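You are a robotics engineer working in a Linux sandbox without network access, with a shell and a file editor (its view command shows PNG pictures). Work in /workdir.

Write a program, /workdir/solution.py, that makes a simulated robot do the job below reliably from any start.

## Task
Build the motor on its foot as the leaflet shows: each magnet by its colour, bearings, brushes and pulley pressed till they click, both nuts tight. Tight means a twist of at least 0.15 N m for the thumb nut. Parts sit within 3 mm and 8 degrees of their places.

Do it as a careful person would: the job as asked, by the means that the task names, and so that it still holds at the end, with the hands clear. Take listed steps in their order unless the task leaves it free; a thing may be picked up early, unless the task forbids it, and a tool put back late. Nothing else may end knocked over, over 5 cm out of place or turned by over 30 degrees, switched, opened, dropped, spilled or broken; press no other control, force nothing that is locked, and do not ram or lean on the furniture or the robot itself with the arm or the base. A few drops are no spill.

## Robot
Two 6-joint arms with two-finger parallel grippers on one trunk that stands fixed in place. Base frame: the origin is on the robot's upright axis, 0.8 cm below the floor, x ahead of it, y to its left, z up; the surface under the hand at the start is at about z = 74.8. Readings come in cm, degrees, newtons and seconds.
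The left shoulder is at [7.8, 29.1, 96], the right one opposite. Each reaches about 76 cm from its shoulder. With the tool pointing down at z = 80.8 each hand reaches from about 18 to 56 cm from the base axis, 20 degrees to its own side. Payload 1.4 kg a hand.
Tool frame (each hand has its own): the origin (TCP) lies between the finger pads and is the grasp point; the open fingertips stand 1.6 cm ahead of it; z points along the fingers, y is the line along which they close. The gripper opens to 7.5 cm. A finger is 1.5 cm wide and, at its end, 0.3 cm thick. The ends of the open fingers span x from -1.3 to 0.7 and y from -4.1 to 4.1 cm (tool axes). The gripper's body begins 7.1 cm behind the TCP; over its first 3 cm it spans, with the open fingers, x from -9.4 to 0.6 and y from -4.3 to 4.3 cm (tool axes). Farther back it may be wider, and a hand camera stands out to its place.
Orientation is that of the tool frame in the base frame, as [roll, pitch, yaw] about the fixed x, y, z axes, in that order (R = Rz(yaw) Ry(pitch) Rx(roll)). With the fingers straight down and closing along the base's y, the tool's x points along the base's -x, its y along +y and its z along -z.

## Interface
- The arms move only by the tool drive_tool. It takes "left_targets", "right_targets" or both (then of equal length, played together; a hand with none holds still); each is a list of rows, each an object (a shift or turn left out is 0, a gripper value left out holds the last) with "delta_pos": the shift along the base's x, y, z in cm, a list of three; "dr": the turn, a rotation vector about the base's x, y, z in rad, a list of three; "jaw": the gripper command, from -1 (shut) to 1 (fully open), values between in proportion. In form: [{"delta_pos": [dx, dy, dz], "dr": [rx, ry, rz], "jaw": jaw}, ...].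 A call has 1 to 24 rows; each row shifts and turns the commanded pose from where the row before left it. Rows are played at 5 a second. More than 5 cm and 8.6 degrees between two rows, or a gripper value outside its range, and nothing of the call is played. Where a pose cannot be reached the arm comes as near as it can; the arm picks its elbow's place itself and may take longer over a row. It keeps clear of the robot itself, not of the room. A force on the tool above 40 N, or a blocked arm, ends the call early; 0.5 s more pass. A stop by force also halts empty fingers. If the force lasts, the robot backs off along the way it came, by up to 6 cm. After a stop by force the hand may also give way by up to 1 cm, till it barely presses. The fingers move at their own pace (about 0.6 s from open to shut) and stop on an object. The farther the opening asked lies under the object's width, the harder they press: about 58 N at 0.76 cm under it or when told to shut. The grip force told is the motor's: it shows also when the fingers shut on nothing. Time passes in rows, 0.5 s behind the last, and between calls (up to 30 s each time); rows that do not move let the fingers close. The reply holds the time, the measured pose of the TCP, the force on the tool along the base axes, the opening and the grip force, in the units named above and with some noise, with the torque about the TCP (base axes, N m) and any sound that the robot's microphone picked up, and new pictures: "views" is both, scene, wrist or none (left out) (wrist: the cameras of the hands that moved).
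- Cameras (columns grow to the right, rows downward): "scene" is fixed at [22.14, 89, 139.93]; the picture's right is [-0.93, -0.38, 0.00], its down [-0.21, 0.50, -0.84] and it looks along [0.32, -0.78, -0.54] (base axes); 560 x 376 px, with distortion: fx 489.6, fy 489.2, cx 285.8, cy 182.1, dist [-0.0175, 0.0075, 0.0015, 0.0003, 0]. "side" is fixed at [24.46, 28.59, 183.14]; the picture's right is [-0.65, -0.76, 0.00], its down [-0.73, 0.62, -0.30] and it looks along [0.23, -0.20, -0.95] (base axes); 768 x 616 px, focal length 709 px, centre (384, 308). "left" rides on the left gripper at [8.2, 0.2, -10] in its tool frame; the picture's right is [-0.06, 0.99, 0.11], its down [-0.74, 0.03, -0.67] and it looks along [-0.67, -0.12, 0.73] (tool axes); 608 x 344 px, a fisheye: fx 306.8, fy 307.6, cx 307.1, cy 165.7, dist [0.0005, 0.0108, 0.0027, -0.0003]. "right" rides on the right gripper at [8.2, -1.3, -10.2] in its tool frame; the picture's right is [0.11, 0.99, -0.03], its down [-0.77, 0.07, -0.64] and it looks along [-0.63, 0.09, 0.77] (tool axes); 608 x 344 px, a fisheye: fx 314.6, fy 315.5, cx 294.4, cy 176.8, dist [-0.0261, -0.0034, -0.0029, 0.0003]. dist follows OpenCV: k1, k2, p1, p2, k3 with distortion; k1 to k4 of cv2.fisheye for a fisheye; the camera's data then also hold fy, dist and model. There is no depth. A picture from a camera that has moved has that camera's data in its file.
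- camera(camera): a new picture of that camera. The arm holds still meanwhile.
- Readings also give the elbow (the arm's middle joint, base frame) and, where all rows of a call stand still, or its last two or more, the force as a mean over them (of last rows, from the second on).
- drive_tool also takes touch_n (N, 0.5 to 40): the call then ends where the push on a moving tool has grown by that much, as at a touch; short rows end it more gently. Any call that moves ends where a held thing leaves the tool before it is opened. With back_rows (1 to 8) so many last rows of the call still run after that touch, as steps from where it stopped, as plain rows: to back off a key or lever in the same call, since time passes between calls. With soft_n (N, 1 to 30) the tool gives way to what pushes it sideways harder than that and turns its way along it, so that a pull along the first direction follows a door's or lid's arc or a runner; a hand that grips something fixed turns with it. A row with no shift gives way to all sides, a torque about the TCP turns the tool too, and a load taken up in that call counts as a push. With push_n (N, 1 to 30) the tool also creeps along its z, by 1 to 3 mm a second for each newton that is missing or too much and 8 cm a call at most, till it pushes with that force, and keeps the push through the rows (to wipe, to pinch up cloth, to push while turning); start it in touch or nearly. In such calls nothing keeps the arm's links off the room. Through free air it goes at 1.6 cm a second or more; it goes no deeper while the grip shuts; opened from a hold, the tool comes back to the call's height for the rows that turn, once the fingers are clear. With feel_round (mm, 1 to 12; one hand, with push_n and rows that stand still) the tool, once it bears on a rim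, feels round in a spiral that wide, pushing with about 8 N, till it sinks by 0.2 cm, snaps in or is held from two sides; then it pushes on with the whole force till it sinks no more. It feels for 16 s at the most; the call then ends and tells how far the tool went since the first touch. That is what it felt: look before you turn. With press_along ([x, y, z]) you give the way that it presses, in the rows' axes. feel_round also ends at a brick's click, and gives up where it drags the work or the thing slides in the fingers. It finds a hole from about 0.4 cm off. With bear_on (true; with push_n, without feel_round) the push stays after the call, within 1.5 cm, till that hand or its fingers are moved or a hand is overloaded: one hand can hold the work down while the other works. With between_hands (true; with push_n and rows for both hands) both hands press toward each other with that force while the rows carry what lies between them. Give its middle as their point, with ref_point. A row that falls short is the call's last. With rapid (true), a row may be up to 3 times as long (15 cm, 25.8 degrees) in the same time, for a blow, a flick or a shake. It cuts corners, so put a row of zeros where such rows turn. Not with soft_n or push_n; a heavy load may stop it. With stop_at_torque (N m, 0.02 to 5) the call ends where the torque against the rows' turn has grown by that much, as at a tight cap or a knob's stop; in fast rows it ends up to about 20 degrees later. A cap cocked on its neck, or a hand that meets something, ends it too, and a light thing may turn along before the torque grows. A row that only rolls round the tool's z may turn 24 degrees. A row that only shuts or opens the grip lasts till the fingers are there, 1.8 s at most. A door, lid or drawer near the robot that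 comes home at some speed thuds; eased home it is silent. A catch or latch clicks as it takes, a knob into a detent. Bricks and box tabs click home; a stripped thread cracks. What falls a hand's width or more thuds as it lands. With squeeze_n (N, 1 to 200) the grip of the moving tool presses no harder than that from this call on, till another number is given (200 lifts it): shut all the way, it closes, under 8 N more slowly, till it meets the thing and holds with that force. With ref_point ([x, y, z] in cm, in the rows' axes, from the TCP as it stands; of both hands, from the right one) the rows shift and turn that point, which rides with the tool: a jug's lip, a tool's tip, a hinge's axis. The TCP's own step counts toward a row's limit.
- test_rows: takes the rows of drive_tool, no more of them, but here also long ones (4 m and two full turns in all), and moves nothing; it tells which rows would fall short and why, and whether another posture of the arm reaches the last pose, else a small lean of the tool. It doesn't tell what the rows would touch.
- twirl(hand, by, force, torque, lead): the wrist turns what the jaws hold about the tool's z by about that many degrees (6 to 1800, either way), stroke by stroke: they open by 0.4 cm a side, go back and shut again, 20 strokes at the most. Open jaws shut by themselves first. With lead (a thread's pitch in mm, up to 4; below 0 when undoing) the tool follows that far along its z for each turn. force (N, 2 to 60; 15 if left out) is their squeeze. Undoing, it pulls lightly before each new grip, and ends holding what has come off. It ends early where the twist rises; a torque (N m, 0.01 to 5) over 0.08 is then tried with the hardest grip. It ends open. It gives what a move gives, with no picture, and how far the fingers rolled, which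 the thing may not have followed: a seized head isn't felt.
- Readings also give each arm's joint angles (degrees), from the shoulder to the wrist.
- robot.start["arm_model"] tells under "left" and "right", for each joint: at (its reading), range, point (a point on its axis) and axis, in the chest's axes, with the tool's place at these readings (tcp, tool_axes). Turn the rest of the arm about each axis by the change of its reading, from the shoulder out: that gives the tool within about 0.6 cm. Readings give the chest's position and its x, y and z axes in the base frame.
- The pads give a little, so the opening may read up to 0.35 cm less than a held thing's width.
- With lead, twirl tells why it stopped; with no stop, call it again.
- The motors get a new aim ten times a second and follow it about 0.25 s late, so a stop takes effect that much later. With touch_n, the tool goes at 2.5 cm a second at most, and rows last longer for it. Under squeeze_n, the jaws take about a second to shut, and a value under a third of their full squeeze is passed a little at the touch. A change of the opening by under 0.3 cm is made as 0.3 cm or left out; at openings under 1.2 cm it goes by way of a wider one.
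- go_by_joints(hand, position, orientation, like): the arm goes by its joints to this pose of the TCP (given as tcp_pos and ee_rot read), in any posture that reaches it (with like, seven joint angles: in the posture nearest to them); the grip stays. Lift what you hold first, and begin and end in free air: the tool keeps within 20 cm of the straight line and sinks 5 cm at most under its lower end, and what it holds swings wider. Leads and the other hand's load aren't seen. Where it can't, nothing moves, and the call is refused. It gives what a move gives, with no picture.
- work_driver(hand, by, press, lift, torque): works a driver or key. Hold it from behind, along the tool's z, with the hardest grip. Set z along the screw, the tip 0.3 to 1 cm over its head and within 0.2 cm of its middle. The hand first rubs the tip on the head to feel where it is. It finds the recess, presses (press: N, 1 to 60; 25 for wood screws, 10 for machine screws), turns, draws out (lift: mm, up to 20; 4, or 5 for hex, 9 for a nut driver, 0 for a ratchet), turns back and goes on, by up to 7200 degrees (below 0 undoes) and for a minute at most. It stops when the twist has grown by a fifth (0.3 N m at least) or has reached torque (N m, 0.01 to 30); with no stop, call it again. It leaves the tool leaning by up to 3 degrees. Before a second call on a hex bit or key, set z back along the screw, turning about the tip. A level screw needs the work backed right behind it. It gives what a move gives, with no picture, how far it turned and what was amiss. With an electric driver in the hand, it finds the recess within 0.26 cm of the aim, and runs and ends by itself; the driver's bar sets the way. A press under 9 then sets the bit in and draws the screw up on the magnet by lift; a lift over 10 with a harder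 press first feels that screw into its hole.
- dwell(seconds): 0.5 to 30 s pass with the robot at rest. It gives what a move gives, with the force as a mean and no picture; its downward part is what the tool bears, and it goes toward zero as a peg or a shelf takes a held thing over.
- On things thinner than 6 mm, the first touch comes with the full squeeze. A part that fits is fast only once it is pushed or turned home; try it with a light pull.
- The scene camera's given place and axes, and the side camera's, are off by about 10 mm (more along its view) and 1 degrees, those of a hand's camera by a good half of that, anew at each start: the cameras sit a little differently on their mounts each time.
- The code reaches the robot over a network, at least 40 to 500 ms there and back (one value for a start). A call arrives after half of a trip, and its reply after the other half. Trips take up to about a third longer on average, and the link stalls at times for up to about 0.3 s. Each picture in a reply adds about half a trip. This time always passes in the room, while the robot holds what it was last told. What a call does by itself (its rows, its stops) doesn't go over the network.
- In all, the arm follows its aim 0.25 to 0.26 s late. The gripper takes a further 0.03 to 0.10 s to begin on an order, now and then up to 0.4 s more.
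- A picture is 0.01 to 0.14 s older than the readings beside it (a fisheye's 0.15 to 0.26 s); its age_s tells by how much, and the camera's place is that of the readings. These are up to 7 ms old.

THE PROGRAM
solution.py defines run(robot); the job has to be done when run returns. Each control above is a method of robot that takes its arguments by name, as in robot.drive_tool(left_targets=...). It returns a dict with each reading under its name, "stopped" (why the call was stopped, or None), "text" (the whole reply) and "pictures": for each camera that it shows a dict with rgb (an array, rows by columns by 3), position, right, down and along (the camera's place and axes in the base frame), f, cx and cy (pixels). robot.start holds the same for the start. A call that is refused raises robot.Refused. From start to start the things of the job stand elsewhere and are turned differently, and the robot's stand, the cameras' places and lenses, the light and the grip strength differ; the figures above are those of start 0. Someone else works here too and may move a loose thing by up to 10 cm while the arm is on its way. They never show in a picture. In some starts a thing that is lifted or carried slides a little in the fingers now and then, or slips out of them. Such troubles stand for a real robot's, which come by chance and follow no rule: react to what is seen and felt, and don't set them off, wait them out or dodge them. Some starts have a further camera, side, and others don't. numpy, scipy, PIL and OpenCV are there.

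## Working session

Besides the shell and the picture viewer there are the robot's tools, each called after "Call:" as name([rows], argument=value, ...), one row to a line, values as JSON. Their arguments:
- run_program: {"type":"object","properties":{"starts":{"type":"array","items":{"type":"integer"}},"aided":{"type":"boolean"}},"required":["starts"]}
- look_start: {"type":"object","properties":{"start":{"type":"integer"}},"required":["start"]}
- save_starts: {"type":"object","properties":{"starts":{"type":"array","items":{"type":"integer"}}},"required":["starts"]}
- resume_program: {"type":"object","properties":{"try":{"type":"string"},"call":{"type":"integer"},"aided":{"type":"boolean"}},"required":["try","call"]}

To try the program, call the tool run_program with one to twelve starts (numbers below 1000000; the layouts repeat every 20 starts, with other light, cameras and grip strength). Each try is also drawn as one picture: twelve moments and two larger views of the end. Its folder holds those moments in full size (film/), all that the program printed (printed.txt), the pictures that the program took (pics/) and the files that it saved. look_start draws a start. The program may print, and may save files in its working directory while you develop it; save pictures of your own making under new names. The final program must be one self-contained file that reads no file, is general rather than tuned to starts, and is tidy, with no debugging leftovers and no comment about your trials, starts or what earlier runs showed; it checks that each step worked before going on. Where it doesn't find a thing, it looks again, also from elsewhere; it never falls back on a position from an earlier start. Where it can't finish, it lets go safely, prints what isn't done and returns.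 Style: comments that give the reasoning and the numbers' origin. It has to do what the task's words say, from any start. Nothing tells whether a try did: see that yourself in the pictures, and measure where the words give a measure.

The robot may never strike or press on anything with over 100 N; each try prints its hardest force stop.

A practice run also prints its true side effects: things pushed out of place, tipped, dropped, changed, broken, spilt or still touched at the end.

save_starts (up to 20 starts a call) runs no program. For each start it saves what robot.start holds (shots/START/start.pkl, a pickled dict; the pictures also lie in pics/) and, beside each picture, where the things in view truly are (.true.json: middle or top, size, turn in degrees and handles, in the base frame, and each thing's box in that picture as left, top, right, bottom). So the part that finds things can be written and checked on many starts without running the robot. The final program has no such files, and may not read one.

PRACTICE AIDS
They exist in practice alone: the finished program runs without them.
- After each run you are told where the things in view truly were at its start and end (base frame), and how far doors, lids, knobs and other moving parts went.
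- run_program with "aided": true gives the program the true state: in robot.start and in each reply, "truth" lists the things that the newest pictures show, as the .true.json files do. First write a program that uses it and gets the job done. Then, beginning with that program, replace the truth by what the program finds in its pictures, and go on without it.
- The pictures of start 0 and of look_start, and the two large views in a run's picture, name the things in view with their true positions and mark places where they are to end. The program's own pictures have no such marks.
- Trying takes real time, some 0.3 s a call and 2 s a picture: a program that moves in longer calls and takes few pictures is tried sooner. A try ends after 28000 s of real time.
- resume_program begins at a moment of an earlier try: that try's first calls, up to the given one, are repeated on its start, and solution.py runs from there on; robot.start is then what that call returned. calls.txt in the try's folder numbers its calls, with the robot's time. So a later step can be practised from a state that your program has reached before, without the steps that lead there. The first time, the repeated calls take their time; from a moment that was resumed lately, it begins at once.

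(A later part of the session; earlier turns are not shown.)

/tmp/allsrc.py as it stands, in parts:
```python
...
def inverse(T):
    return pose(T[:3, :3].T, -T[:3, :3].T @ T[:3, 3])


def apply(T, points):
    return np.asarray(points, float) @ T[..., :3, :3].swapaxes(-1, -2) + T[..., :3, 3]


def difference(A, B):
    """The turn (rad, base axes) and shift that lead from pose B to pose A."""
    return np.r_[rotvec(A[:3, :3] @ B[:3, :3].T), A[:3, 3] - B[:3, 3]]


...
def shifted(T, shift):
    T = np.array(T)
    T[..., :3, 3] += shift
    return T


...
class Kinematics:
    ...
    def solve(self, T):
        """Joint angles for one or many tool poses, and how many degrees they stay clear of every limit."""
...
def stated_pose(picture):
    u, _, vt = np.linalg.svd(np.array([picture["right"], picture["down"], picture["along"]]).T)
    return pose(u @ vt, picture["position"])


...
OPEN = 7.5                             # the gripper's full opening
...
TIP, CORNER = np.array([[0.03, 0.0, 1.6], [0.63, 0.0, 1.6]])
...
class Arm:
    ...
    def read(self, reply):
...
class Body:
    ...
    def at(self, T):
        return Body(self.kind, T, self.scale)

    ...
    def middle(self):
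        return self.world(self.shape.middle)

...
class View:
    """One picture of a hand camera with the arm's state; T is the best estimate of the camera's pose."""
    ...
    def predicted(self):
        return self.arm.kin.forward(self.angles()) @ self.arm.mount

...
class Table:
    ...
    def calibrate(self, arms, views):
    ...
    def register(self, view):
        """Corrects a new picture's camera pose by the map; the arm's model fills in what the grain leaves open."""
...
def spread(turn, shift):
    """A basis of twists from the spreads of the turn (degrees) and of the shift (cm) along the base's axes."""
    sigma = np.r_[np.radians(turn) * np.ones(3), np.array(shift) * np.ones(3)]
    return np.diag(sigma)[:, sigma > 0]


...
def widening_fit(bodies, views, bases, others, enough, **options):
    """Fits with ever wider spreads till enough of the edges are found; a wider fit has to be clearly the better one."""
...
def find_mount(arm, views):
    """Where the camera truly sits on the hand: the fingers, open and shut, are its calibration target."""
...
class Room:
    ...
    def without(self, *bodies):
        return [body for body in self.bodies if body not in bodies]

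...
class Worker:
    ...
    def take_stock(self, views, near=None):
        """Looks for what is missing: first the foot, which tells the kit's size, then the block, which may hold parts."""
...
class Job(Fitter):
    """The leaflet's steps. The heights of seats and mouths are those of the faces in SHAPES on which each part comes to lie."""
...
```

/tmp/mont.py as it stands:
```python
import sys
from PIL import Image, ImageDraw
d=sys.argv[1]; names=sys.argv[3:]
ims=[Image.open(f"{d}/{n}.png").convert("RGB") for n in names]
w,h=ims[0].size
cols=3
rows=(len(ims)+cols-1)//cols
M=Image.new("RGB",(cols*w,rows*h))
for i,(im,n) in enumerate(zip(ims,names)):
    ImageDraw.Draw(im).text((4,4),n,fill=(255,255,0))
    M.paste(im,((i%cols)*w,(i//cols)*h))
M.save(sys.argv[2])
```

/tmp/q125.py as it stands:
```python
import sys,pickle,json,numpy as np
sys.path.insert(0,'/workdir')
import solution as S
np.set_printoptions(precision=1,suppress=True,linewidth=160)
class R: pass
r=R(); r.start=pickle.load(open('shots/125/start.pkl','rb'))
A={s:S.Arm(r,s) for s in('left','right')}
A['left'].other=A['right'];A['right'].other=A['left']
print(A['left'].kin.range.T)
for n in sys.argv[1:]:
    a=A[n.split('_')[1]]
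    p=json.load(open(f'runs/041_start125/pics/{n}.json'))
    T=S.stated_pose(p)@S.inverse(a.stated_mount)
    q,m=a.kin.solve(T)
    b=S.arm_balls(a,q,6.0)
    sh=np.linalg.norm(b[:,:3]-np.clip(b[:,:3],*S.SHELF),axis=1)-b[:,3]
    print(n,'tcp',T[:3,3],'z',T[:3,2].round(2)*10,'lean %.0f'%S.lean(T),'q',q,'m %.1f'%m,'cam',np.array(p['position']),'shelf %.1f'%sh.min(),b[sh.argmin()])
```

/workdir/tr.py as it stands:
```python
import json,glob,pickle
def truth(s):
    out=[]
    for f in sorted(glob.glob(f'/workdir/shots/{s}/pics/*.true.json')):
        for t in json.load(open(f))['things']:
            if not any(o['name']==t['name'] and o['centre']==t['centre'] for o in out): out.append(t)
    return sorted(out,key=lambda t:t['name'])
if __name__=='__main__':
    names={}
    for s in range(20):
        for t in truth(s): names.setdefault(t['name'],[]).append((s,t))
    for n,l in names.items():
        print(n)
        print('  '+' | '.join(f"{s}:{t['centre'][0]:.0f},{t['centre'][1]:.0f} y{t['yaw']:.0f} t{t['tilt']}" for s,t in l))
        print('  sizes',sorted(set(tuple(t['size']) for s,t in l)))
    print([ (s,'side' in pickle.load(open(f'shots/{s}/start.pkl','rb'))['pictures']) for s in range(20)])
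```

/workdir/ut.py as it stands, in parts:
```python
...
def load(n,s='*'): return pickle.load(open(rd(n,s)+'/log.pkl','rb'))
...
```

```bash
cd /workdir && sed -n 1,135p src/m_job.py | grep -v "say(\|# dbg" && sed -n '/def free_hands/,$p' src/m_job.py
```

```text
# ---------------------------------------------------------------- the job

TRIES = 12                             # for each step; every one but the first begins with a fresh look
NUT_OPENING = 3.4


def heading(arm, near):
    """The hand's heading as downward() counts it, within half a turn of a given one."""
    return near + signed_angle(-compass(near)[0], arm.tool()[:3, 0], UP)


class Job(Fitter):
    """The leaflet's steps. The heights of seats and mouths are those of the faces in SHAPES on which each part comes to lie."""

    def on(self, kind, x=0.0, y=0.0, z=0.0, turn=0.0):
        """A pose given in the axes and nominal lengths of a part of the motor."""
        return self.fitted(kind).T @ pose(about(UP, turn), np.array([x, y, z]) * self.scale)

    def fitted(self, kind):
        return next(body for body in self.motor if body.kind == kind)

    def bring(self, kind, seats, rise, liking=little_lean):
        """Fetches a part and holds it 2 cm above where its way into one of the seats begins, rise above that seat.

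        The chosen seat is returned as a function, since it moves along when the motor is pushed.
        """
        foot, bodies = self.motor[0], [body for body in self.loose() if body.kind == kind]
        if not bodies:
            raise Failure(f"no {kind} is found")
        body = min(bodies, key=lambda body: (not upright(body), np.linalg.norm(body.T[:2, 3] - seats[0, :2, 3])))
        arm = self.fetch(body, seats, rise * self.scale, liking)
        seat = inverse(foot.T) @ self.best_goal(arm, seats, liking(arm, seats @ inverse(arm.hold)), rise * self.scale)
        self.go(arm, shifted(foot.T @ seat @ inverse(arm.hold), (rise * self.scale + 2) * UP))
        self.look_at_motor(arm)
        return arm, body, lambda: foot.T @ seat

    def lead(self, arm, seat, kind, *mouth, depth=0.15, home=False, guided=False):
        """Leads the held part, turned as in its seat, through a point of a part of the motor."""
        target = self.fitted(kind)
        self.enter(arm, lambda: pose(seat()[:3, :3], target.world(mouth)), target, depth, seat() if home else None, guided)

    def find_parts(self):
        if not self.table.weight.any():
            self.take_stock(self.survey())
        self.look_again()
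        if not self.motor:
            raise Failure("no foot is found")

    def place_foot(self):
        """Drags the foot to where both hands work well. How it is turned only matters till both magnets are on it."""
        foot, most = self.motor[0], 30 * (len(self.motor) < 4)
        for limit, content in ((3, 1.0), (10, 2.0), (30, 4.0), (30, 6.0)):
            now = awkwardness(self.arms, foot, most)
            if now < content:
                return
            drag = Drag(self.room, self.arms, self.motor, min(limit, most), self.rng)
            if awkwardness(self.arms, foot.at(drag.way[-1]), most) > now - 1:
                continue
            self.put_aside(drag.blockers, drag.balls)
            arm, start = drag.grasp.arm, foot.T
            if self.room.arm_gaps(arm, arm_balls(arm, drag.angles, OPEN)).min() < 2:
                self.park(arm.other)
            try:
                self.pinch(drag.grasp)
                self.glide(arm, *drag.way[1:] @ inverse(arm.hold), step=1.2, free=False)
                # The table's friction holds the soft arm back by a centimetre or two, so it is sent that much farther.
                short = np.clip((drag.way[-1] - arm.tool() @ arm.hold)[:3, 3], -3, 3) * [1, 1, 0]
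                with contextlib.suppress(Failure):
                    self.glide(arm, shifted(drag.way[-1], short) @ inverse(arm.hold), free=False)
                self.let_go(arm, 1.5, 3)
            finally:
                foot.T = resting(foot, self.table.z)
                for body in self.motor[1:]:
                    body.T = foot.T @ inverse(start) @ body.T
            self.find_motor()

    def fit_lower_bearing(self):
        arm, body, seat = self.bring("bearing", spun(self.on("foot", z=1.73)), 0.45)
        clicks = self.clicks()
        self.lead(arm, seat, "foot", 0, 0, 2.2, depth=0.1)
        self.let_go(arm, 0.6, 1.5)
        self.click_home(body, seat, clicks, 0.8, 1.3)

    def try_magnet(self, arm, seat):
        """Rubs the held magnet over its seat, and tells whether it snaps on; it does so within about half a millimetre."""
        clicks, point, rubs = self.clicks(), np.array([0, 2, 0]) * self.scale, 0
        # The shoulder lowers it on a slant, so it is centred somewhere between its seat and the top of the boss beside that.
        for height in (0.2, 0.45, 0.0, 0.6, 0.3):
            self.offer(arm, lambda: shifted(seat(), height * UP), self.motor[0], point, 0.05, height + 0.7)
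            if self.clicks() <= clicks:
                self.look_at_motor(arm)
                arm.wiggle()
            if self.clicks() <= clicks:
                self.look_at_motor(arm, 0.1)
                miss = apply(arm.held.T, point) - apply(seat(), point)
                rubs += miss[2] < 0.25 and np.linalg.norm(miss) < 0.35
                # Should it snap on as it leaves, this pull is too weak to lift the foot.
                self.slide(arm, 0.7 * UP, 0.3, free=False)
            if self.clicks() > clicks or rubs == 2:
                break
        return self.clicks() > clicks

    def fit_magnet(self, kind, turn):
        """A magnet's ends look alike, but it only snaps on one way up. If it stays loose, it is turned end for end."""
        for trial in range(4):
            if trial == 2:
                self.find_motor()
            arm, body, seat = self.bring(kind, self.on("foot", z=1.6, turn=turn)[None], 0.1, needed_lean)
            if self.try_magnet(arm, seat):
                break
            if trial == 3:
                self.flaws.append(f"the {kind} stands in its place but hasn't snapped on")
                self.offer(arm, seat, self.motor[0])
                break
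            # Let go 12 degrees short of lying, it sinks flat.
            sides = self.placings(body, [pose(about([1, 0, 0], tilt)) for tilt in (-78, 78)])
            stops = np.vstack([sides, self.stops(body)])
            self.set_down(arm, stops, 3 * stops[:, 2, 2])
            if upright(body):
                self.set_down(self.fetch(body, sides, 0.0, any_lean), sides)
            body.tried, body.T = True, reversed_pose(body, body.T)
        self.let_go(arm, 0.8, 3)
        self.verify(arm, body, seat())

    def fit_armature(self):
        """Its core goes between the magnets first, then its shaft's stub into the bearing."""
        arm, body, seat = self.bring("armature", spun(self.on("foot", z=1.8)), 2.7)
    def free_hands(self):
        """Lays down on the table whatever the hands still hold."""
        for arm in self.arms:
            body = arm.held
            arm.held = None
            arm.grip()
            if body in self.loose() and arm.width > arm.grasp.width - 0.6:
                arm.held = body
                self.set_down(arm, self.stops(body))
            elif body or arm.reply[arm.side + "_grip_force"] > 5:
                arm.grip(min(arm.width + 1, OPEN))
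                if body in self.loose():
                    body.T = arm.tool() @ arm.hold
                    self.forget(body)

    def attempt(self, step, *details):
        """Does a step, looking anew after each trouble, and tells whether it worked."""
        for again in range(TRIES):
            try:
                if again:
                    self.free_hands()
                    if self.motor:
                        self.find_motor()
                        self.look_again()
                    # Till the shield holds the can, a finger beside a stud would push it, and the magnets off their seats.
                    if again > 1 and (0 < len(self.motor) < 3 or len(self.motor) > 8):
                        with contextlib.suppress(Failure):
                            self.place_foot()
                step(*details)
                return True
            except Exception as trouble:               # whatever went wrong, a fresh look is the way on
                say("FAILURE" if isinstance(trouble, Failure) else "CRASH " + traceback.format_exc()[-400:], trouble, [f.name for f in traceback.extract_tb(trouble.__traceback__)][1:], tr(""))
                print(f"Trouble: {trouble}.")
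        return False

    def steps(self):
        return [("finding the parts", self.find_parts), ("placing the foot", self.place_foot),
                ("the lower bearing", self.fit_lower_bearing),
                ("the red magnet", self.fit_magnet, "red magnet", 180), ("the blue magnet", self.fit_magnet, "blue magnet", 0),
                ("the armature", self.fit_armature), ("the spacer", self.fit_spacer), ("the can", self.fit_can),
                ("the shield", self.fit_shield), ("the upper bearing", self.fit_upper_bearing),
                ("the first brush", self.fit_brush, WINDOW), ("the second brush", self.fit_brush, -WINDOW),
                ("the first nut", self.start_nut, STUD), ("the second nut", self.start_nut, -STUD),
                ("tightening the nuts", self.tighten_nuts), ("the fan", self.fit_fan), ("the pulley", self.fit_pulley)]

    def build(self):
        """Does the steps in the leaflet's order, as far as they work. Returns the names of those that are left."""
        steps = self.steps()
        while steps and self.attempt(*steps[0][1:]):
            steps.pop(0)
        # Two bearings, two magnets, two brushes and the pulley snap home.
        if not steps and not self.flaws and self.clicks() < 7:
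            self.flaws.append("a part that had snapped home was heard to come loose")
        return [step[0] for step in steps]

    def withdraw(self):
        """Lays down what the hands hold and takes them clear of the work; no trouble with one move may prevent the others."""
        for last in (False, False, True):
                self.free_hands()
            # One arm may have to go before the other can.
            for arm in self.arms * 2:
                    if last or not arm.held:
                        self.park(arm)


def run(robot):
    job = Job(robot)
    left = job.build()
    job.withdraw()
    print("Not done: " + "; ".join(job.flaws + left) + "." if job.flaws or left else "The motor is built.")
```

```bash
cd /workdir && cmp solution.py /tmp/final_v2.py && ls runs/041_start125/pics | grep png | awk -F_ '$1>=215 && $1<290' | tr '\n' ' '; python3 /tmp/mont.py runs/041_start125/pics /tmp/m.png 425_left 452_left 455_left 461_left 490_left 493_left 509_left 521_left 530_right
```

```text
221_right.png 224_right.png 229_right.png 256_left.png 259_left.png 281_left.png 287_left.png 
```

View /tmp/m.png

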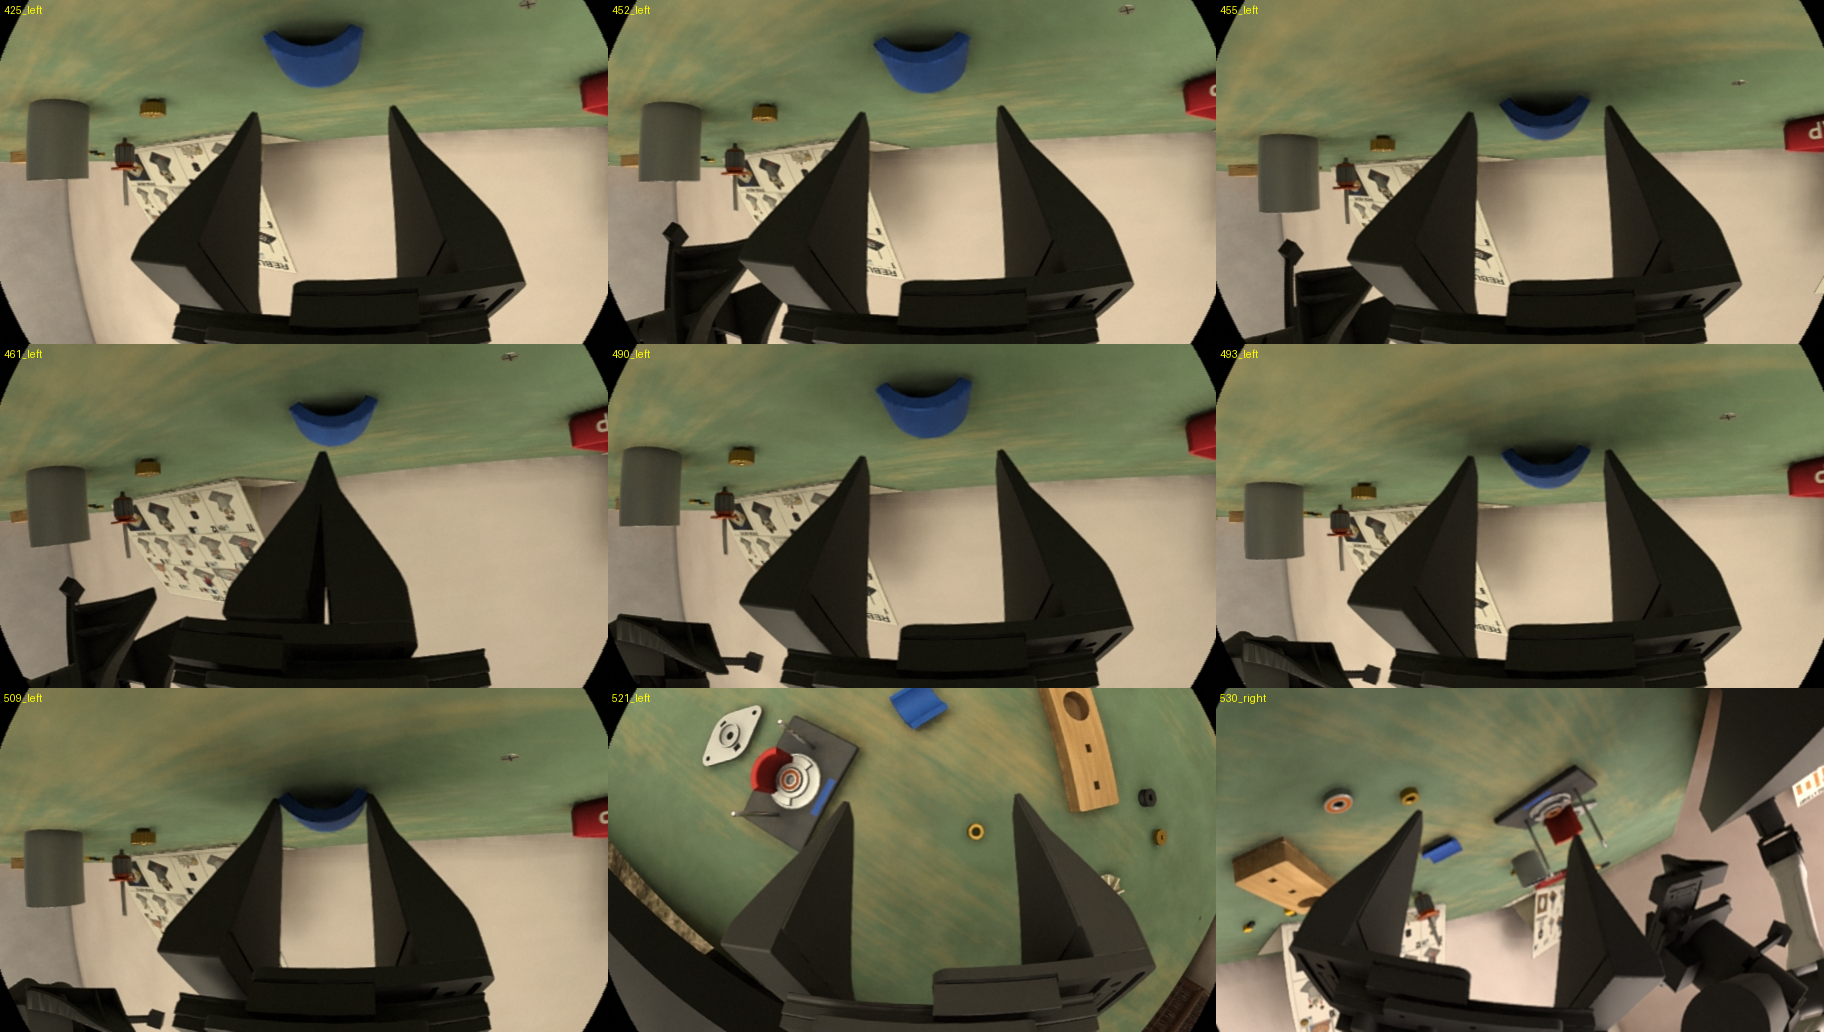

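```bash
cd /workdir && cat off.py && sed -n '/^class View/,$p' src/e_table.py
```

```text
import sys;sys.path.insert(0,'/workdir')
from ut import *
_s=''.join(open(f).read() for f in sorted(glob.glob('/workdir/src/*.py'))+['/workdir/exp/dev.py']);open('/tmp/allsrc.py','w').write(_s);exec(compile(_s,'/tmp/allsrc.py','exec'))
def say(*a): print(*a)
def ck(n,s,name): return restore(rd(n,s)+f'/ck_{name}.pkl')
def zoom(v,bodies,half=None,n=400,P=None,draw=True,gam=.65):
    P=bodies[0].middle() if P is None else P;half=half or bodies[0].shape.radius*1.05
    c=v.T[:3,3];z=unit(P-c);x=unit(np.cross(z,UP));y=np.cross(z,x)
    g=np.linspace(-half,half,n);U,W=np.meshgrid(g,g)
    uv=v.project(P+U[...,None]*x+W[...,None]*y).astype(np.float32)
    im=cv2.remap(np.ascontiguousarray(v.rgb[:,:,::-1]),uv,None,cv2.INTER_LANCZOS4);im=(255*(im/255.)**gam).astype(np.uint8)
    for b in bodies if draw else ():
        p,_=b.edges(c);p=p[unhidden(v,p,[o for o in bodies if o is not b])]-c;p=p*(np.linalg.norm(P-c)/(p@z))[:,None]
        for a in (np.c_[p@x,p@y]/half+1)/2*(n-1): cv2.circle(im,tuple(int(k) for k in a*16),14,(255,0,255),-1,cv2.LINE_AA,4)
    return im
def mosaic(tb,V):
    S=np.zeros(MAP_SIZE[::-1]+(3,));W=np.zeros(MAP_SIZE[::-1])
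    for v in V:
        uv,sh=tb.lookup(v);w=(cv2.remap(v.free,uv,None,cv2.INTER_LINEAR)>.99)*sh**6
        S+=cv2.remap(v.rgb,uv,None,cv2.INTER_LINEAR)*w[...,None];W+=w
    return np.ascontiguousarray((S/(W[...,None]+1e-30))[...,::-1].astype(np.uint8).transpose(1,0,2)[::-1,::-1])
def snapshot(n,s,k): return restore(glob.glob(rd(n,s)+f'/snap_{k:02d}_*')[0])
def drawballs(im,v,P,half,B):
    c=v.T[:3,3];z=unit(P-c);x=unit(np.cross(z,UP));y=np.cross(z,x);n=len(im)
    p=B[:,:3]-c;k=np.linalg.norm(P-c)/(p@z);p=p*k[:,None]
    for a,r in zip((np.c_[p@x,p@y]/half+1)/2*(n-1),B[:,3]*k/half*n/2): cv2.circle(im,tuple(int(u) for u in a),int(abs(r)),(0,255,255),1,cv2.LINE_AA)
    return im
def joints(n,s,side,a,b,base=0):
    L=load(n,s);k=Kinematics(pickle.load(open(f'/workdir/shots/{s%20}/start.pkl','rb')),side);q0=None;c=np.zeros(6)
    for j in range(a-base,min(b-base+1,len(L))):
        nm,kk,o=L[j]
        if side+'_targets' not in kk: print(j+base,nm);continue
        q=np.array(o[side+'_joint angles'])[[0,1,3,4,5,6]]
        if q0 is None: q0=q;print(q0)
        else: c=c+sum(np.degrees(np.linalg.solve(k.jacobian(q),np.r_[r['dr'],r['delta_pos']])) for r in kk[side+'_targets'])
        print(j+base,len(kk[side+'_targets']),'c',' '.join('%5.1f'%x for x in c),' q',' '.join('%5.1f'%x for x in q-q0),'F',' '.join('%3.0f'%x for x in o[side+'_contact_force']))
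exec(open('/workdir/exp/aid.py').read())
from tr import truth as _truth
def surveyed(s,fit=True):
    n=13 if s in(0,7,12,18) else 21;w,V=ck(n,s,'survey');T=_truth(s) if n==13 else pickle.load(open(rd(n,s)+'/truth.pkl','rb'))
    for v in V: v.floats=None
    if fit: populate(w,V,T)
    return w,V,T
def nearest(V,b,n=3): return sorted([v for v in V if v.shows(v.project(b.middle()[None]))[0]],key=lambda v:np.linalg.norm(v.T[:3,3]-b.middle()))[:n]
SURVEYED=[*range(15),18]
def views_at(w,n,s,a,b,base=0):
    """rebuild the registered views of calls a..b"""
    import json
    L=load(n,s);cams=[i for i,l in enumerate(L) if l[0]=='camera']
    fs=sorted([f for f in glob.glob(rd(n,s)+'/pics/*.png') if not os.path.basename(f).startswith('000_')],key=lambda f:int(os.path.basename(f).split('_')[0]))[-len(cams):]
    out=[]
    for i,f in zip(cams,fs):
        if a<=i+base<=b:
            for arm in w.arms: arm.read([l[2] for l in L[:i] if 'left_ee_rot' in l[2]][-1]);arm.residue=np.zeros(6)
            arm=[x for x in w.arms if x.side==L[i][1]['camera']][0];assert arm.side in f
            J=json.load(open(f[:-3]+'json'));J['rgb']=cv2.imread(f)[:,:,::-1]
            v=View(arm,J);w.table.register(v);v.call=i+base;out.append(v)
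    return out
class View:
    """One picture of a hand camera with the arm's state; T is the best estimate of the camera's pose."""

    def __init__(self, arm, picture):
        self.arm, self.lens, self.rgb = arm, arm.lens, np.ascontiguousarray(picture["rgb"])
        self.q = arm.kin.refine(arm.q, stated_pose(picture) @ inverse(arm.stated_mount))
        self.slack, self.width = arm.slack.copy(), arm.width
        self.T = self.predicted()
        self.other_hand = (arm.other.tool(), arm.other.width)
        self.floats = None

    @property
    def free(self):
        return hand_mask(self.arm, self.width)

    def image(self):
        if self.floats is None:
            self.floats = self.rgb.astype(np.float32)
        return self.floats

    def hands(self):
        return (self.T @ inverse(self.arm.mount), self.width), self.other_hand

    def angles(self):
        return self.q + self.arm.bend(self.q) - self.slack

    def predicted(self):
        return self.arm.kin.forward(self.angles()) @ self.arm.mount

    def jacobian(self):
        return self.arm.kin.jacobian(self.angles(), self.T[:3, 3]) * math.radians(1)

    def doubt(self):
        J = self.jacobian() * JOINT_DOUBT
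        return J @ J.T + np.diag(POSE_DOUBT ** 2)

    def project(self, points):
        return self.lens.project((points - self.T[:3, 3]) @ self.T[:3, :3])

    def shows(self, uv):
        return sample(self.free, uv) > 0.99

    def logs(self):
        return np.log(blur(self.rgb.astype(np.float32), 0.9) + 8)


def tints(logs):
    """Two colour measures free of brightness: the first is even all over the table, the second shows its grain."""
    return logs @ np.array([[-0.4, 1.0], [1.0, -0.7], [-0.6, -0.3]], np.float32)


class Grain:
    """The grain on a piece of the map, with weights that say where it is known."""

    def __init__(self, texture, weight, soft=0.0):
        self.texture = blur(texture, soft) if soft else texture
        self.weight = weight
        self.inner = cv2.erode((weight > 0).astype(np.float32), disc(2))
        self.dx, self.dy = cv2.Sobel(self.texture, -1, 1, 0) / 8, cv2.Sobel(self.texture, -1, 0, 1) / 8

    def flow(self, other):
        """Patch centres, how far the other's grain lies from this one's there (cells), and root weights."""
        rows, columns = (n // BLOCK for n in self.texture.shape)
        both = self.inner * other.inner

        def mean(x):
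            return cv2.resize((x * both)[:rows * BLOCK, :columns * BLOCK], (columns, rows), interpolation=cv2.INTER_AREA)

        full = mean(1) > 0.5
        if not full.any():
            return np.zeros((0, 2)), np.zeros((0, 2)), np.zeros((0, 2, 2))
        change = self.texture - other.texture
        # Products of the two pictures' gradients: their noise is independent and drops out.
        mixed = mean(self.dx * other.dy + self.dy * other.dx) / 2
        H = np.stack([mean(self.dx * other.dx), mixed, mixed, mean(self.dy * other.dy)], -1)[full].reshape(-1, 2, 2).astype(float)
        pull = np.stack([mean((self.dx + other.dx) * change), mean((self.dy + other.dy) * change)], -1)[full] / 2
        values, vectors = np.linalg.eigh(H)
        noise = mean(change * change)[full] + 1e-7
        good = (values[:, 0] > 1e-9) & (mean(self.texture * other.texture)[full] > 0.6 * noise)
        # About 20 independent samples lie in a patch.
        weight = np.sqrt(20 * values[good] / noise[good, None])[..., None] * vectors[good].transpose(0, 2, 1) * GRID
        return (np.argwhere(full)[good][:, ::-1] + 0.5) * BLOCK, np.linalg.solve(H[good], pull[good][..., None])[..., 0], weight


class Table:
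    """The table top's height and grain. Matching pictures on it finds where the cameras truly were."""

    def __init__(self, height):
        self.z = height
        self.tint = {}
        self.sum, self.weight = np.zeros(MAP_SIZE[::-1], np.float32), np.zeros(MAP_SIZE[::-1], np.float32)

    def points(self, cells):
        xy = cells / GRID + MAP_LOW
        return np.concatenate([xy, np.full(xy.shape[:-1] + (1,), self.z)], -1)

    def learn_colour(self, views):
        """Each camera has its own colour cast. From 30 to 62 cm ahead it mostly sees table, so the median is the table's."""
        for side in {view.arm.side for view in views}:
            seen = []
            for view in views:
                if view.arm.side == side:
                    uv, sharp = self.lookup(view)
                    uv = uv[::8, 14 * GRID:46 * GRID:8][sharp[::8, 14 * GRID:46 * GRID:8] > 0]
                    seen.append(sample(tints(view.logs()), uv[view.shows(uv)]))
            self.tint[side] = np.median(np.concatenate(seen), 0)

    def lookup(self, view, window=None):
        """For each map cell its pixel in the view, and a weight that falls with the pixel's size on the table."""
        (x0, y0), (x1, y1) = window or ((0, 0), MAP_SIZE)
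        coarse = np.stack(np.meshgrid(np.arange(x0, x1, 4), np.arange(y0, y1, 4)), -1) + 1.5
        points = self.points(coarse)
        stretch = ((points - view.T[:3, 3]) ** 2).sum(-1) / max(view.T[2, 3] - self.z, 0.1)
        fine = cv2.resize(np.dstack([view.project(points), stretch]).astype(np.float32), (x1 - x0, y1 - y0))
        return np.ascontiguousarray(fine[..., :2]), (fine[..., 2] < 110) / (1 + (fine[..., 2] / 45) ** 4)

    def grain(self, view, window=None):
        logs = view.logs()
        tint = tints(logs)
        edge = np.sqrt((cv2.Sobel(logs, -1, 1, 0) ** 2 + cv2.Sobel(logs, -1, 0, 1) ** 2).sum(-1)) / 8
        # Bare table has its even tint within 8 %, and no step of more than 6 % a pixel.
        bare = (np.abs(tint[..., 0] - self.tint[view.arm.side][0]) < 0.08) & (edge < 0.06)
        bare = cv2.morphologyEx(bare.astype(np.uint8), cv2.MORPH_CLOSE, disc(1)) * view.free
        bare = cv2.erode(bare, disc(2))
        uv, sharp = self.lookup(view, window)
        known = ((cv2.remap(bare, uv, None, cv2.INTER_LINEAR) > 0.99) & (sharp > 0)).astype(np.float32)
        flat = cv2.remap(np.ascontiguousarray(tint[..., 1]), uv, None, cv2.INTER_LINEAR) * known
        # A band pass: without the sensor's grain, and without the slow changes of the light.
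        texture = blur(flat, 1) / (blur(known, 1) + 1e-5) - blur(flat, 6) / (blur(known, 6) + 1e-5)
        return texture * known, (known * sharp).astype(np.float32)

    def rays(self, view, cells):
        return unit(apply(inverse(view.T), self.points(cells)))

    def hits(self, T, rays):
        """Where a camera's rays meet the table, and how that changes as the camera turns and shifts."""
        d = rays @ T[:3, :3].T
        reach = d * ((self.z - T[2, 3]) / d[:, 2:])
        slide = np.concatenate([np.tile(np.eye(2), (len(d), 1, 1)), (-d[:, :2] / d[:, 2:])[..., None]], -1)
        return T[:2, 3] + reach[:, :2], np.concatenate([np.cross(reach[:, None], slide), slide], -1)

    def coarse_matches(self, views):
        """Features of the grain, for pictures that may still be 10 cm out of register."""
        sift, found, matches = cv2.SIFT_create(contrastThreshold=0.02, edgeThreshold=30), [], []
        for view in views:
            texture, weight = self.grain(view)
            image = np.clip(128 + 2000 * texture, 0, 255).astype(np.uint8)
            keys = list({k.pt: k for k in sift.detect(image, cv2.erode((weight > 0).astype(np.uint8), disc(4)))}.values())
            for key in keys:
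                key.angle = 0
            keys, codes = sift.compute(image, keys)
            found.append((np.array([k.pt for k in keys]), codes))
        for i, j in itertools.combinations(range(len(views)), 2):
            if min(len(found[i][0]), len(found[j][0])) < 10:
                continue
            pairs = [a for a, b in cv2.BFMatcher().knnMatch(found[i][1], found[j][1], 2) if a.distance < 0.8 * b.distance]
            a, b = found[i][0][[p.queryIdx for p in pairs]], found[j][0][[p.trainIdx for p in pairs]]
            near = np.linalg.norm(a - b, axis=1) < 15 * GRID
            if near.sum() < 8:
                continue
            warp, agree = cv2.estimateAffine2D(a[near], b[near], ransacReprojThreshold=5)
            if warp is not None and agree.sum() >= 8 and np.abs(warp[:, :2] - np.eye(2)).max() < 0.5:
                keep = np.flatnonzero(near)[agree[:, 0] > 0]
                matches.append((i, j, self.rays(views[i], a[keep]), self.rays(views[j], b[keep]),
                                np.tile(np.eye(2) / 0.15, (len(keep), 1, 1))))
        return matches

    def fine_matches(self, views):
        grains, matches = [Grain(*self.grain(view)) for view in views], []
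        for i, j in itertools.combinations(range(len(views)), 2):
            cells, shift, weight = grains[i].flow(grains[j])
            if len(cells) >= 4:
                matches.append((i, j, self.rays(views[i], cells - shift / 2), self.rays(views[j], cells + shift / 2), weight))
        return matches

    def adjust(self, arms, views, matches, rounds):
        """Least squares over the cameras' poses, each arm's joint offsets and camera mount, and the table's height."""
        count = len(views)
        size = 6 * count + 15 * len(arms) + 1
        heights = [view.T[2, 3] - self.z for view in views]
        for left in range(rounds, 0, -1):
            H, g = np.zeros((size, size)), np.zeros(size)

            def add(index, J, r, information=None):
                JT = J.T if information is None else J.T @ information
                H[np.ix_(index, index)] += JT @ J
                g[index] += JT @ r

            for i, j, a, b, weight in matches:
                (x, Ja), (y, Jb) = self.hits(views[i].T, a), self.hits(views[j].T, b)
                # Misses count relative to the cameras' height, or shrinking everything would lessen them.
                height = views[i].T[2, 3] + views[j].T[2, 3] - 2 * self.z
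                weight = weight * (heights[i] + heights[j]) / height
                r, J = (weight @ (x - y)[..., None])[..., 0], weight @ np.concatenate([Ja, -Jb], -1)
                J[..., [5, 11]] -= r[..., None] / height
                J = np.concatenate([J, -J[..., [5]] - J[..., [11]]], -1)
                trust = 1 / np.hypot(1, np.linalg.norm(r, axis=1) / max(2, 1.6 ** (left - 2)))
                add(np.r_[6 * i:6 * i + 6, 6 * j:6 * j + 6, size - 1],
                    (J * trust[:, None, None]).reshape(-1, 13), (r * trust[:, None]).ravel())
            for i, view in enumerate(views):
                first = 6 * count + 15 * arms.index(view.arm)
                axes = np.kron(np.eye(2), view.arm.kin.forward(view.angles())[:3, :3])
                add(np.r_[6 * i:6 * i + 6, first:first + 15], np.hstack([np.eye(6), -view.jacobian(), -axes, -np.eye(6)[:, 3:]]),
                    difference(view.T, view.predicted()), np.linalg.inv(view.doubt()))
            for k, arm in enumerate(arms):
                first = 6 * count + 15 * k
                # The hand is 2 to 6 degrees but only millimetres off its reading, so most of the offset is in the wrist.
                add(np.r_[first:first + 6], np.eye(6), arm.offset, np.diag(np.array([0.4, 0.3, 0.3, 2.5, 2.5, 2.5]) ** -2))
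                add(np.r_[first + 6:first + 12], np.eye(6), difference(arm.mount, arm.seen_mount), arm.mount_information)
                add(np.r_[first + 12:first + 15], np.eye(3), arm.kin.shift, np.diag(np.array([1.5, 0.6, 0.3]) ** -2))
                # In a working posture the fingertips lie only some millimetres from their reading.
                J = np.hstack([arm.kin.jacobian(WORKING)[3:] * math.radians(1), np.eye(3)])
                add(np.r_[first:first + 6, first + 12:first + 15], J, J @ np.r_[arm.offset, arm.kin.shift], np.eye(3) / 0.4 ** 2)
            H[-1, -1] += 0.1
            step = -np.linalg.solve(H, g)
            for i, view in enumerate(views):
                view.T = moved(view.T, step[6 * i:6 * i + 6])
            for k, arm in enumerate(arms):
                first = 6 * count + 15 * k
                arm.offset = arm.offset + step[first:first + 6]
                arm.mount = moved(arm.mount, step[first + 6:first + 12])
                arm.kin.shift = arm.kin.shift + step[first + 12:first + 15]
            self.z += step[-1]

    def calibrate(self, arms, views):
        self.learn_colour(views)
        self.adjust(arms, views, self.coarse_matches(views), 10)
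        for _ in range(2):
            self.adjust(arms, views, self.fine_matches(views), 3)
        for view in views:
            texture, weight = self.grain(view)
            self.sum += texture * weight
            self.weight += weight

    def register(self, view):
        """Corrects a new picture's camera pose by the map; the arm's model fills in what the grain leaves open."""
        middle = (view.T[:2, 3] + 16 * view.T[:2, 2] - MAP_LOW) * GRID
        low = np.clip((middle - 30 * GRID).astype(int), 0, np.array(MAP_SIZE) - 60 * GRID)
        window = (tuple(low), tuple(low + 60 * GRID))
        cut = np.s_[low[1]:low[1] + 60 * GRID, low[0]:low[0] + 60 * GRID]
        mapped = self.sum[cut] / (self.weight[cut] + 1e-6)
        # Far from the survey's postures the model is off by up to a centimetre, more than a streak of the grain is wide.
        expected, information = view.predicted(), np.linalg.inv(4 * view.doubt())
        match = cv2.matchTemplate(np.pad(mapped, 3 * GRID), np.multiply(*self.grain(view, window)), cv2.TM_CCORR_NORMED)
        if match.max() > 0.17:                                      # by chance it reaches about 0.1
            view.T = shifted(view.T, np.r_[np.array(cv2.minMaxLoc(match)[3]) / GRID - 3, 0])
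        for soft in (2.0, 0.8, 0.0):
            texture, known = self.grain(view, window)
            cells, shift, weight = Grain(texture, known, soft).flow(Grain(mapped, self.weight[cut], soft))
            rays, places = self.rays(view, cells + low - shift / 2), self.points(cells + low + shift / 2)[:, :2]
            for tolerance in (12, 5, 2, 2):
                x, J = self.hits(view.T, rays)
                r = (weight @ (x - places)[..., None])[..., 0]
                trust = 1 / np.hypot(1, np.linalg.norm(r, axis=1) / tolerance)
                J, r = (weight @ J * trust[:, None, None]).reshape(-1, 6), (r * trust[:, None]).ravel()
                H = J.T @ J + information
                view.T = moved(view.T, -np.linalg.solve(H, J.T @ r + information @ difference(view.T, expected)))
        view.information, view.sure = H, len(cells) > 15           # fewer patches don't outvote a few false ones
        view.patches = len(cells)  # dbg
```

```bash
cd /workdir && sed -n '/^class Fit/,/^def finger_edges/p' src/f_fit.py && sed -n '/def tie/,/def watch/p' src/k_fitter.py | grep -v "say("
```

```text
class Fit:
    """Moves bodies, as one rigid group, onto their edges in the views; the columns of basis are the twists that are likely.

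    Of the count of edge points in sight, support is the share that is found. Many true edges have too little contrast,
    so a body that is there gets 0.35 to 0.6, and one that isn't, under 0.2; the callers' limits lie between.
    """

    def __init__(self, bodies, views, basis, others=(), rounds=3, search=True, pivot=None, zoom=0.02):
        self.pivot, self.x = bodies[0].middle() if pivot is None else pivot, np.zeros(basis.shape[1])
        self.support, self.count, self.doubt = 0.0, 0, basis @ basis.T
        self.change, self.size = np.eye(4), 1.0
        starts = [body.T for body in bodies]
        for turn in range(rounds):
            wide, profiles = search and turn < (rounds + 1) // 3, []
            for view in views:
                eye, edges = view.T[:3, 3], []
                for body in bodies:
                    points, directions = body.edges(eye)
                    seen = unhidden(view, points, [b for b in (*bodies, *others) if b is not body])
                    seen &= np.abs((unit(points - eye) * directions).sum(1)) < 0.97
                    edges.append(np.c_[points, directions][seen])
                edges = np.vstack(edges)
                if len(edges) >= 6:
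                    sway = np.abs(basis[3:]).max() + np.abs(basis[:3]).max() * bodies[0].shape.radius
                    reach = min(3 + 2.2 * sway * view.lens.focal[0] / np.linalg.norm(eye - self.pivot), 60) if wide else 4
                    profiles.append(Profiles(view, edges[:, :3], edges[:, 3:], round(reach)))
            if not profiles:
                self.support, self.count = 0.0, 0
                break
            step, doubt, self.support, self.size = align(profiles, self.pivot + (basis @ self.x)[3:], basis, self.x, wide, zoom)
            self.x, self.doubt = self.x + step, basis @ doubt @ basis.T
            self.count = sum(len(p.uv) for p in profiles)
            self.change = moved(pose(None, self.pivot), basis @ self.x) @ pose(None, -self.pivot)
            for body, T in zip(bodies, starts):
                body.T = self.change @ T
        self.twist = basis @ self.x


def widening_fit(bodies, views, bases, others, enough, **options):
    """Fits with ever wider spreads till enough of the edges are found; a wider fit has to be clearly the better one."""
    best = None
    for basis in bases:
        fit = Fit([body.at(body.T) for body in bodies], views, basis, others, rounds=6 if best else 4, **options)
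        if not best or fit.support > 1.2 * best.support + 0.02:
            best = fit
        if best.support > enough:
            break
    for body in bodies:
        body.T = best.change @ body.T
    return best


def finger_edges(width, eye):
    def tie(self, view):
        """Fits the motor's edges in a view, within what is doubtful of the view's own pose."""
        copies, lever = [body.at(body.T) for body in self.motor], np.eye(6)
        lever[3:, :3] = np.cross(np.eye(3), view.T[:3, 3] - copies[0].middle())
        doubt = lever @ np.linalg.inv(view.information) @ lever.T * 4 + spread(0.1, 0.04) ** 2
        others = self.room.without(*self.motor)
        return Fit(copies, [view], np.linalg.cholesky(doubt), others, rounds=3 - view.sure, search=not view.sure, zoom=0.0)

    def look_at_motor(self, arm, shaken=0.0):
        """A view whose pose is tied to the motor's edges, so that errors of the table's map drop out.

        If the hand may have shaken the motor by some cm, or its edges are missed, the motor is first found anew.
        """
        view = self.look(arm)
        fit = self.tie(view)
        if view.sure and (shaken or fit.support < 0.27):
            bases = [on_table(8 * shift, shift) for shift in (max(shaken, 0.05), 0.35, 1.2)]
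            wide = widening_fit(self.motor, [view], bases, self.room.without(*self.motor), 0.3)  # dbg=
            if np.abs(wide.twist * [6, 6, 6, 1, 1, 1]).max() > 0.1 or wide.support < 0.27:  # dbg
            fit = self.tie(view)
        if fit.support < 0.17 and fit.count > 60:
            self.views = [view]  # dbg
            snap(self, "lost")
            raise Failure("the motor isn't where it was")
        view.T = inverse(fit.change) @ view.T
        arm.believe(view.T @ inverse(arm.mount))
        return view

    def find_motor(self):
        """Finds the foot anew, with all that is on it, and measures the kit's size from close by."""
        foot, others = self.motor[0], self.room.without(*self.motor)
        views = self.look_round(foot.T[:3, 3])
        if not views:
            raise Failure("there is no room to look at the motor")
        for found in Finder(self.room, views, others, foot.T[:3, 3]).collect(["foot"], self.scale):
            # Once parts hide its coloured marks, the foot looks the same after half a turn.
            flipped = len(self.motor) > 2 and found.T[:3, 0] @ foot.T[:3, 0] < 0
            change = found.T @ pose(about(UP, 180 * flipped)) @ inverse(foot.T)
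            for body in self.motor:
                body.T = change @ body.T
        fit = Fit(self.motor, views, on_table(2, 0.2), others)
        if fit.support < 0.25:
            raise Failure("the motor isn't found")
        if len(self.motor) == 1:
            self.scale *= fit.size
            for body in self.room.bodies:
                body.scale = self.scale

    def watch(self, arm, bodies, point, known, reach, stay=True):
```

```bash
cd /workdir && export OMP_NUM_THREADS=1 && cat > rep.py <<'E'
"""offline replay of a final run from its pictures alone"""
exec(open('/workdir/off.py').read())
import json
np.set_printoptions(precision=2,suppress=True,linewidth=170)
class _R: pass
def pic(d,name):
    J=json.load(open(f'{d}/pics/{name}.json'));J['rgb']=cv2.imread(f'{d}/pics/{name}.png')[:,:,::-1];return J
def names(d): return sorted([os.path.basename(f)[:-4] for f in glob.glob(d+'/pics/*.png') if not os.path.basename(f).startswith('000_')],key=lambda f:int(f.split('_')[0]))
def view_of(w,d,name,width):
    arm=[a for a in w.arms if a.side in name][0];J=pic(d,name)
    T=stated_pose(J)@inverse(arm.stated_mount)
    arm.q=arm.kin.solve(shifted(T,arm.kin.shift))[0];arm.width=width;arm.slack=np.zeros(6);arm.residue=np.zeros(6);arm.reading=T
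    return View(arm,J)
def calibrated(d,s):
    r=_R();r.start=pickle.load(open(f'/workdir/shots/{s}/start.pkl','rb'));w=Job(r);N=names(d);views=[]
    for k,arm in enumerate(w.arms):
        own=[view_of(w,d,n,0 if i<9 else OPEN) for i,n in enumerate(N[10*k:10*k+10])]
        find_mount(arm,own[::3]);views+=own
    for v in views: v.T=v.predicted()
    w.table.calibrate(w.arms,views)
    for arm in w.arms: arm.kin.range=arm.kin.range+arm.offset[:,None]+np.outer([0,0,0,1,1,1],[1.5,-1.5])
    return w,views
E
cat > /tmp/r1.py <<'E'
exec(open('/workdir/rep.py').read())
d='/workdir/runs/041_start125'
w,V=calibrated(d,125)
print('table',w.table.z)
for a in w.arms: print(a.side,a.offset,a.kin.shift)
w.take_stock(V)
mag=[b for b in w.room.bodies if b.kind=='blue magnet'][0]
print(mag.middle(),w.scale)
for n,wd in (('256_left',6.1),('259_left',6.1),('281_left',0),('425_left',6.1),('440_left',7.5),('445_left',7.5),('452_left',6.1),('455_left',6.1),('461_left',0),('490_left',6.1),('493_left',6.1)):
    b=mag if int(n[:3])>400 else [b for b in w.room.bodies if b.kind=='red magnet'][0]
    v=view_of(w,d,n,wd);P=v.predicted();w.table.register(v)
    tip=lambda T:apply(T@inverse(v.arm.mount),TIP)
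    out=[]
    for T in (v.T,P):
        keep=v.T;v.T=T;c=b.at(b.T)
        f=widening_fit([c],[v],[spread((0,0,k*4),(k*.3,k*.3,.08)) for k in (1,3)],w.room.without(b),0.4);out+=['| sup %.2f'%f.support,f.count,f.twist[3:]];v.T=keep
    print(n,'patches',v.patches,'reg tip',tip(v.T)-tip(P),'rot',np.degrees(difference(v.T,P)[:3]),*out)
E
python3 /tmp/r1.py 2>&1 | cut -c1-260
```

```text
table 73.3260608404185
left [ 0.26  1.63 -1.45  6.89  2.56  0.98] [ 1.94 -0.52 -0.41]
right [-0.09  0.59  0.28 -4.14  0.79 -1.66] [-1.37 -0.44  0.66]
found block[ 54.2 -24. ]1/0.75
found fan[40.5 -5.1]1/0.70 shiel[36.7  9.7]1/0.69 nut[52.9 29.1]1/0.69 blue [58.7 38.5]0/0.69 nut[ 52.3 -40.6]1/0.66 space[46.2 -7.9]1/0.65 red m[69.7 11.1]0/0.65 can[51.6 18.7]1/0.62 pulle[ 55.2 -36. ]1/0.61 beari[ 47.9 -12.3]1/0.60 brush[ 65.6 -21.3]0/0.55 b
[58.71 38.46 74.03] 0.9424726002019737
256_left patches 27 reg tip [0.03 0.19 0.05] rot [ 0.34  0.17 -0.04] | sup 0.46 149 [-0.01  0.02  0.01] | sup 0.45 151 [-0.09 -0.18 -0.01]
259_left patches 21 reg tip [-0.01  0.21  0.05] rot [0.41 0.05 0.02] | sup 0.57 78 [0.21 0.01 0.  ] | sup 0.53 81 [ 0.14 -0.2  -0.04]
281_left patches 19 reg tip [-0.07  0.04 -0.12] rot [ 0.39  0.09 -0.13] | sup 0.56 61 [ 0.27 -0.12  0.07] | sup 0.51 65 [ 0.18 -0.2   0.16]
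425_left patches 1 reg tip [-0.07 -0.29 -0.08] rot [-0.19  0.18 -0.34] | sup 0.16 120 [ 0.77 -0.17  0.07] | sup 0.19 112 [ 1.02 -0.07  0.07]
440_left patches 156 reg tip [ 0.5  -0.72  0.21] rot [-0.22 -0.62 -0.65] | sup 0.58 46 [-0.02  0.01 -0.  ] | sup 0.60 48 [-0.84  0.72  0.01]
445_left patches 106 reg tip [ 1.05 -0.38  0.72] rot [-0.19 -1.26  0.06] | sup 0.74 35 [-0.03  0.02  0.01] | sup 0.73 35 [-1.5   0.83 -0.02]
452_left patches 1 reg tip [-0.03 -0.06 -0.02] rot [-0.06  0.07 -0.04] | sup 0.48 127 [-1.53  0.24 -0.16] | sup 0.49 127 [-1.46  0.28 -0.15]
455_left patches 0 reg tip [0. 0. 0.] rot [0. 0. 0.] | sup 0.25 92 [ 0.33  0.05 -0.04] | sup 0.25 92 [ 0.33  0.05 -0.04]
461_left patches 1 reg tip [ 0.03 -0.07  0.06] rot [-0.06 -0.05 -0.07] | sup 0.56 115 [ 0.3   1.14 -0.21] | sup 0.55 117 [ 0.18  1.26 -0.24]
490_left patches 0 reg tip [0. 0. 0.] rot [0. 0. 0.] | sup 0.44 129 [ 0.31  1.38 -0.16] | sup 0.44 129 [ 0.31  1.38 -0.16]
493_left patches 0 reg tip [0. 0. 0.] rot [0. 0. 0.] | sup 0.58 109 [ 0.45  1.2  -0.33] | sup 0.58 109 [ 0.45  1.2  -0.33]
```

```bash
cd /workdir && export OMP_NUM_THREADS=1 && python3 /tmp/mont.py runs/041_start125/pics /tmp/m.png 256_left 259_left 281_left 297_left 300_left 321_left; python3 /tmp/q125.py 256_left 259_left 281_left 297_left 300_left 321_left | cut -c1-130
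```

```text
[[-148.  -88.    2.  -88.    2. -118.]
 [ 173.  118.  175.   88.  178.  118.]]
256_left tcp [66.4 10.3 80.3] z [ 7.9  0.  -6.1] lean 52 q [ 21.2  60.2  68.1   1.4 106.7  18.1] m 28.5 cam [53.9 10.6 80.5] shelf
259_left tcp [66.8  9.9 78.3] z [ 8.  -0.1 -6. ] lean 53 q [ 21.2  63.   68.   -2.4 106.3  18.8] m 28.4 cam [54.3 10.2 78.2] shelf
281_left tcp [67.  10.  78.5] z [ 8.1 -0.1 -5.8] lean 54 q [ 21.1  62.9  68.8  -4.3 106.3  18.8] m 29.2 cam [54.5 10.2 78.2] shelf
297_left tcp [41.6 27.7 81.7] z [ 1.1 -2.5 -9.6] lean 14 q [  4.3  22.3 116.1  34.   76.3 -85.4] m 32.6 cam [41.6 37.4 89.5] shelf
300_left tcp [41.4 27.7 79.9] z [ 1.2 -2.5 -9.6] lean 14 q [  4.1  23.9 118.6  29.6  76.1 -86.2] m 31.8 cam [41.4 37.4 87.8] shelf
321_left tcp [41.3 27.7 79.5] z [ 1.1 -2.5 -9.6] lean 15 q [  3.9  24.8 118.3  29.6  75.8 -85.8] m 32.2 cam [41.3 37.5 87.3] shelf
```

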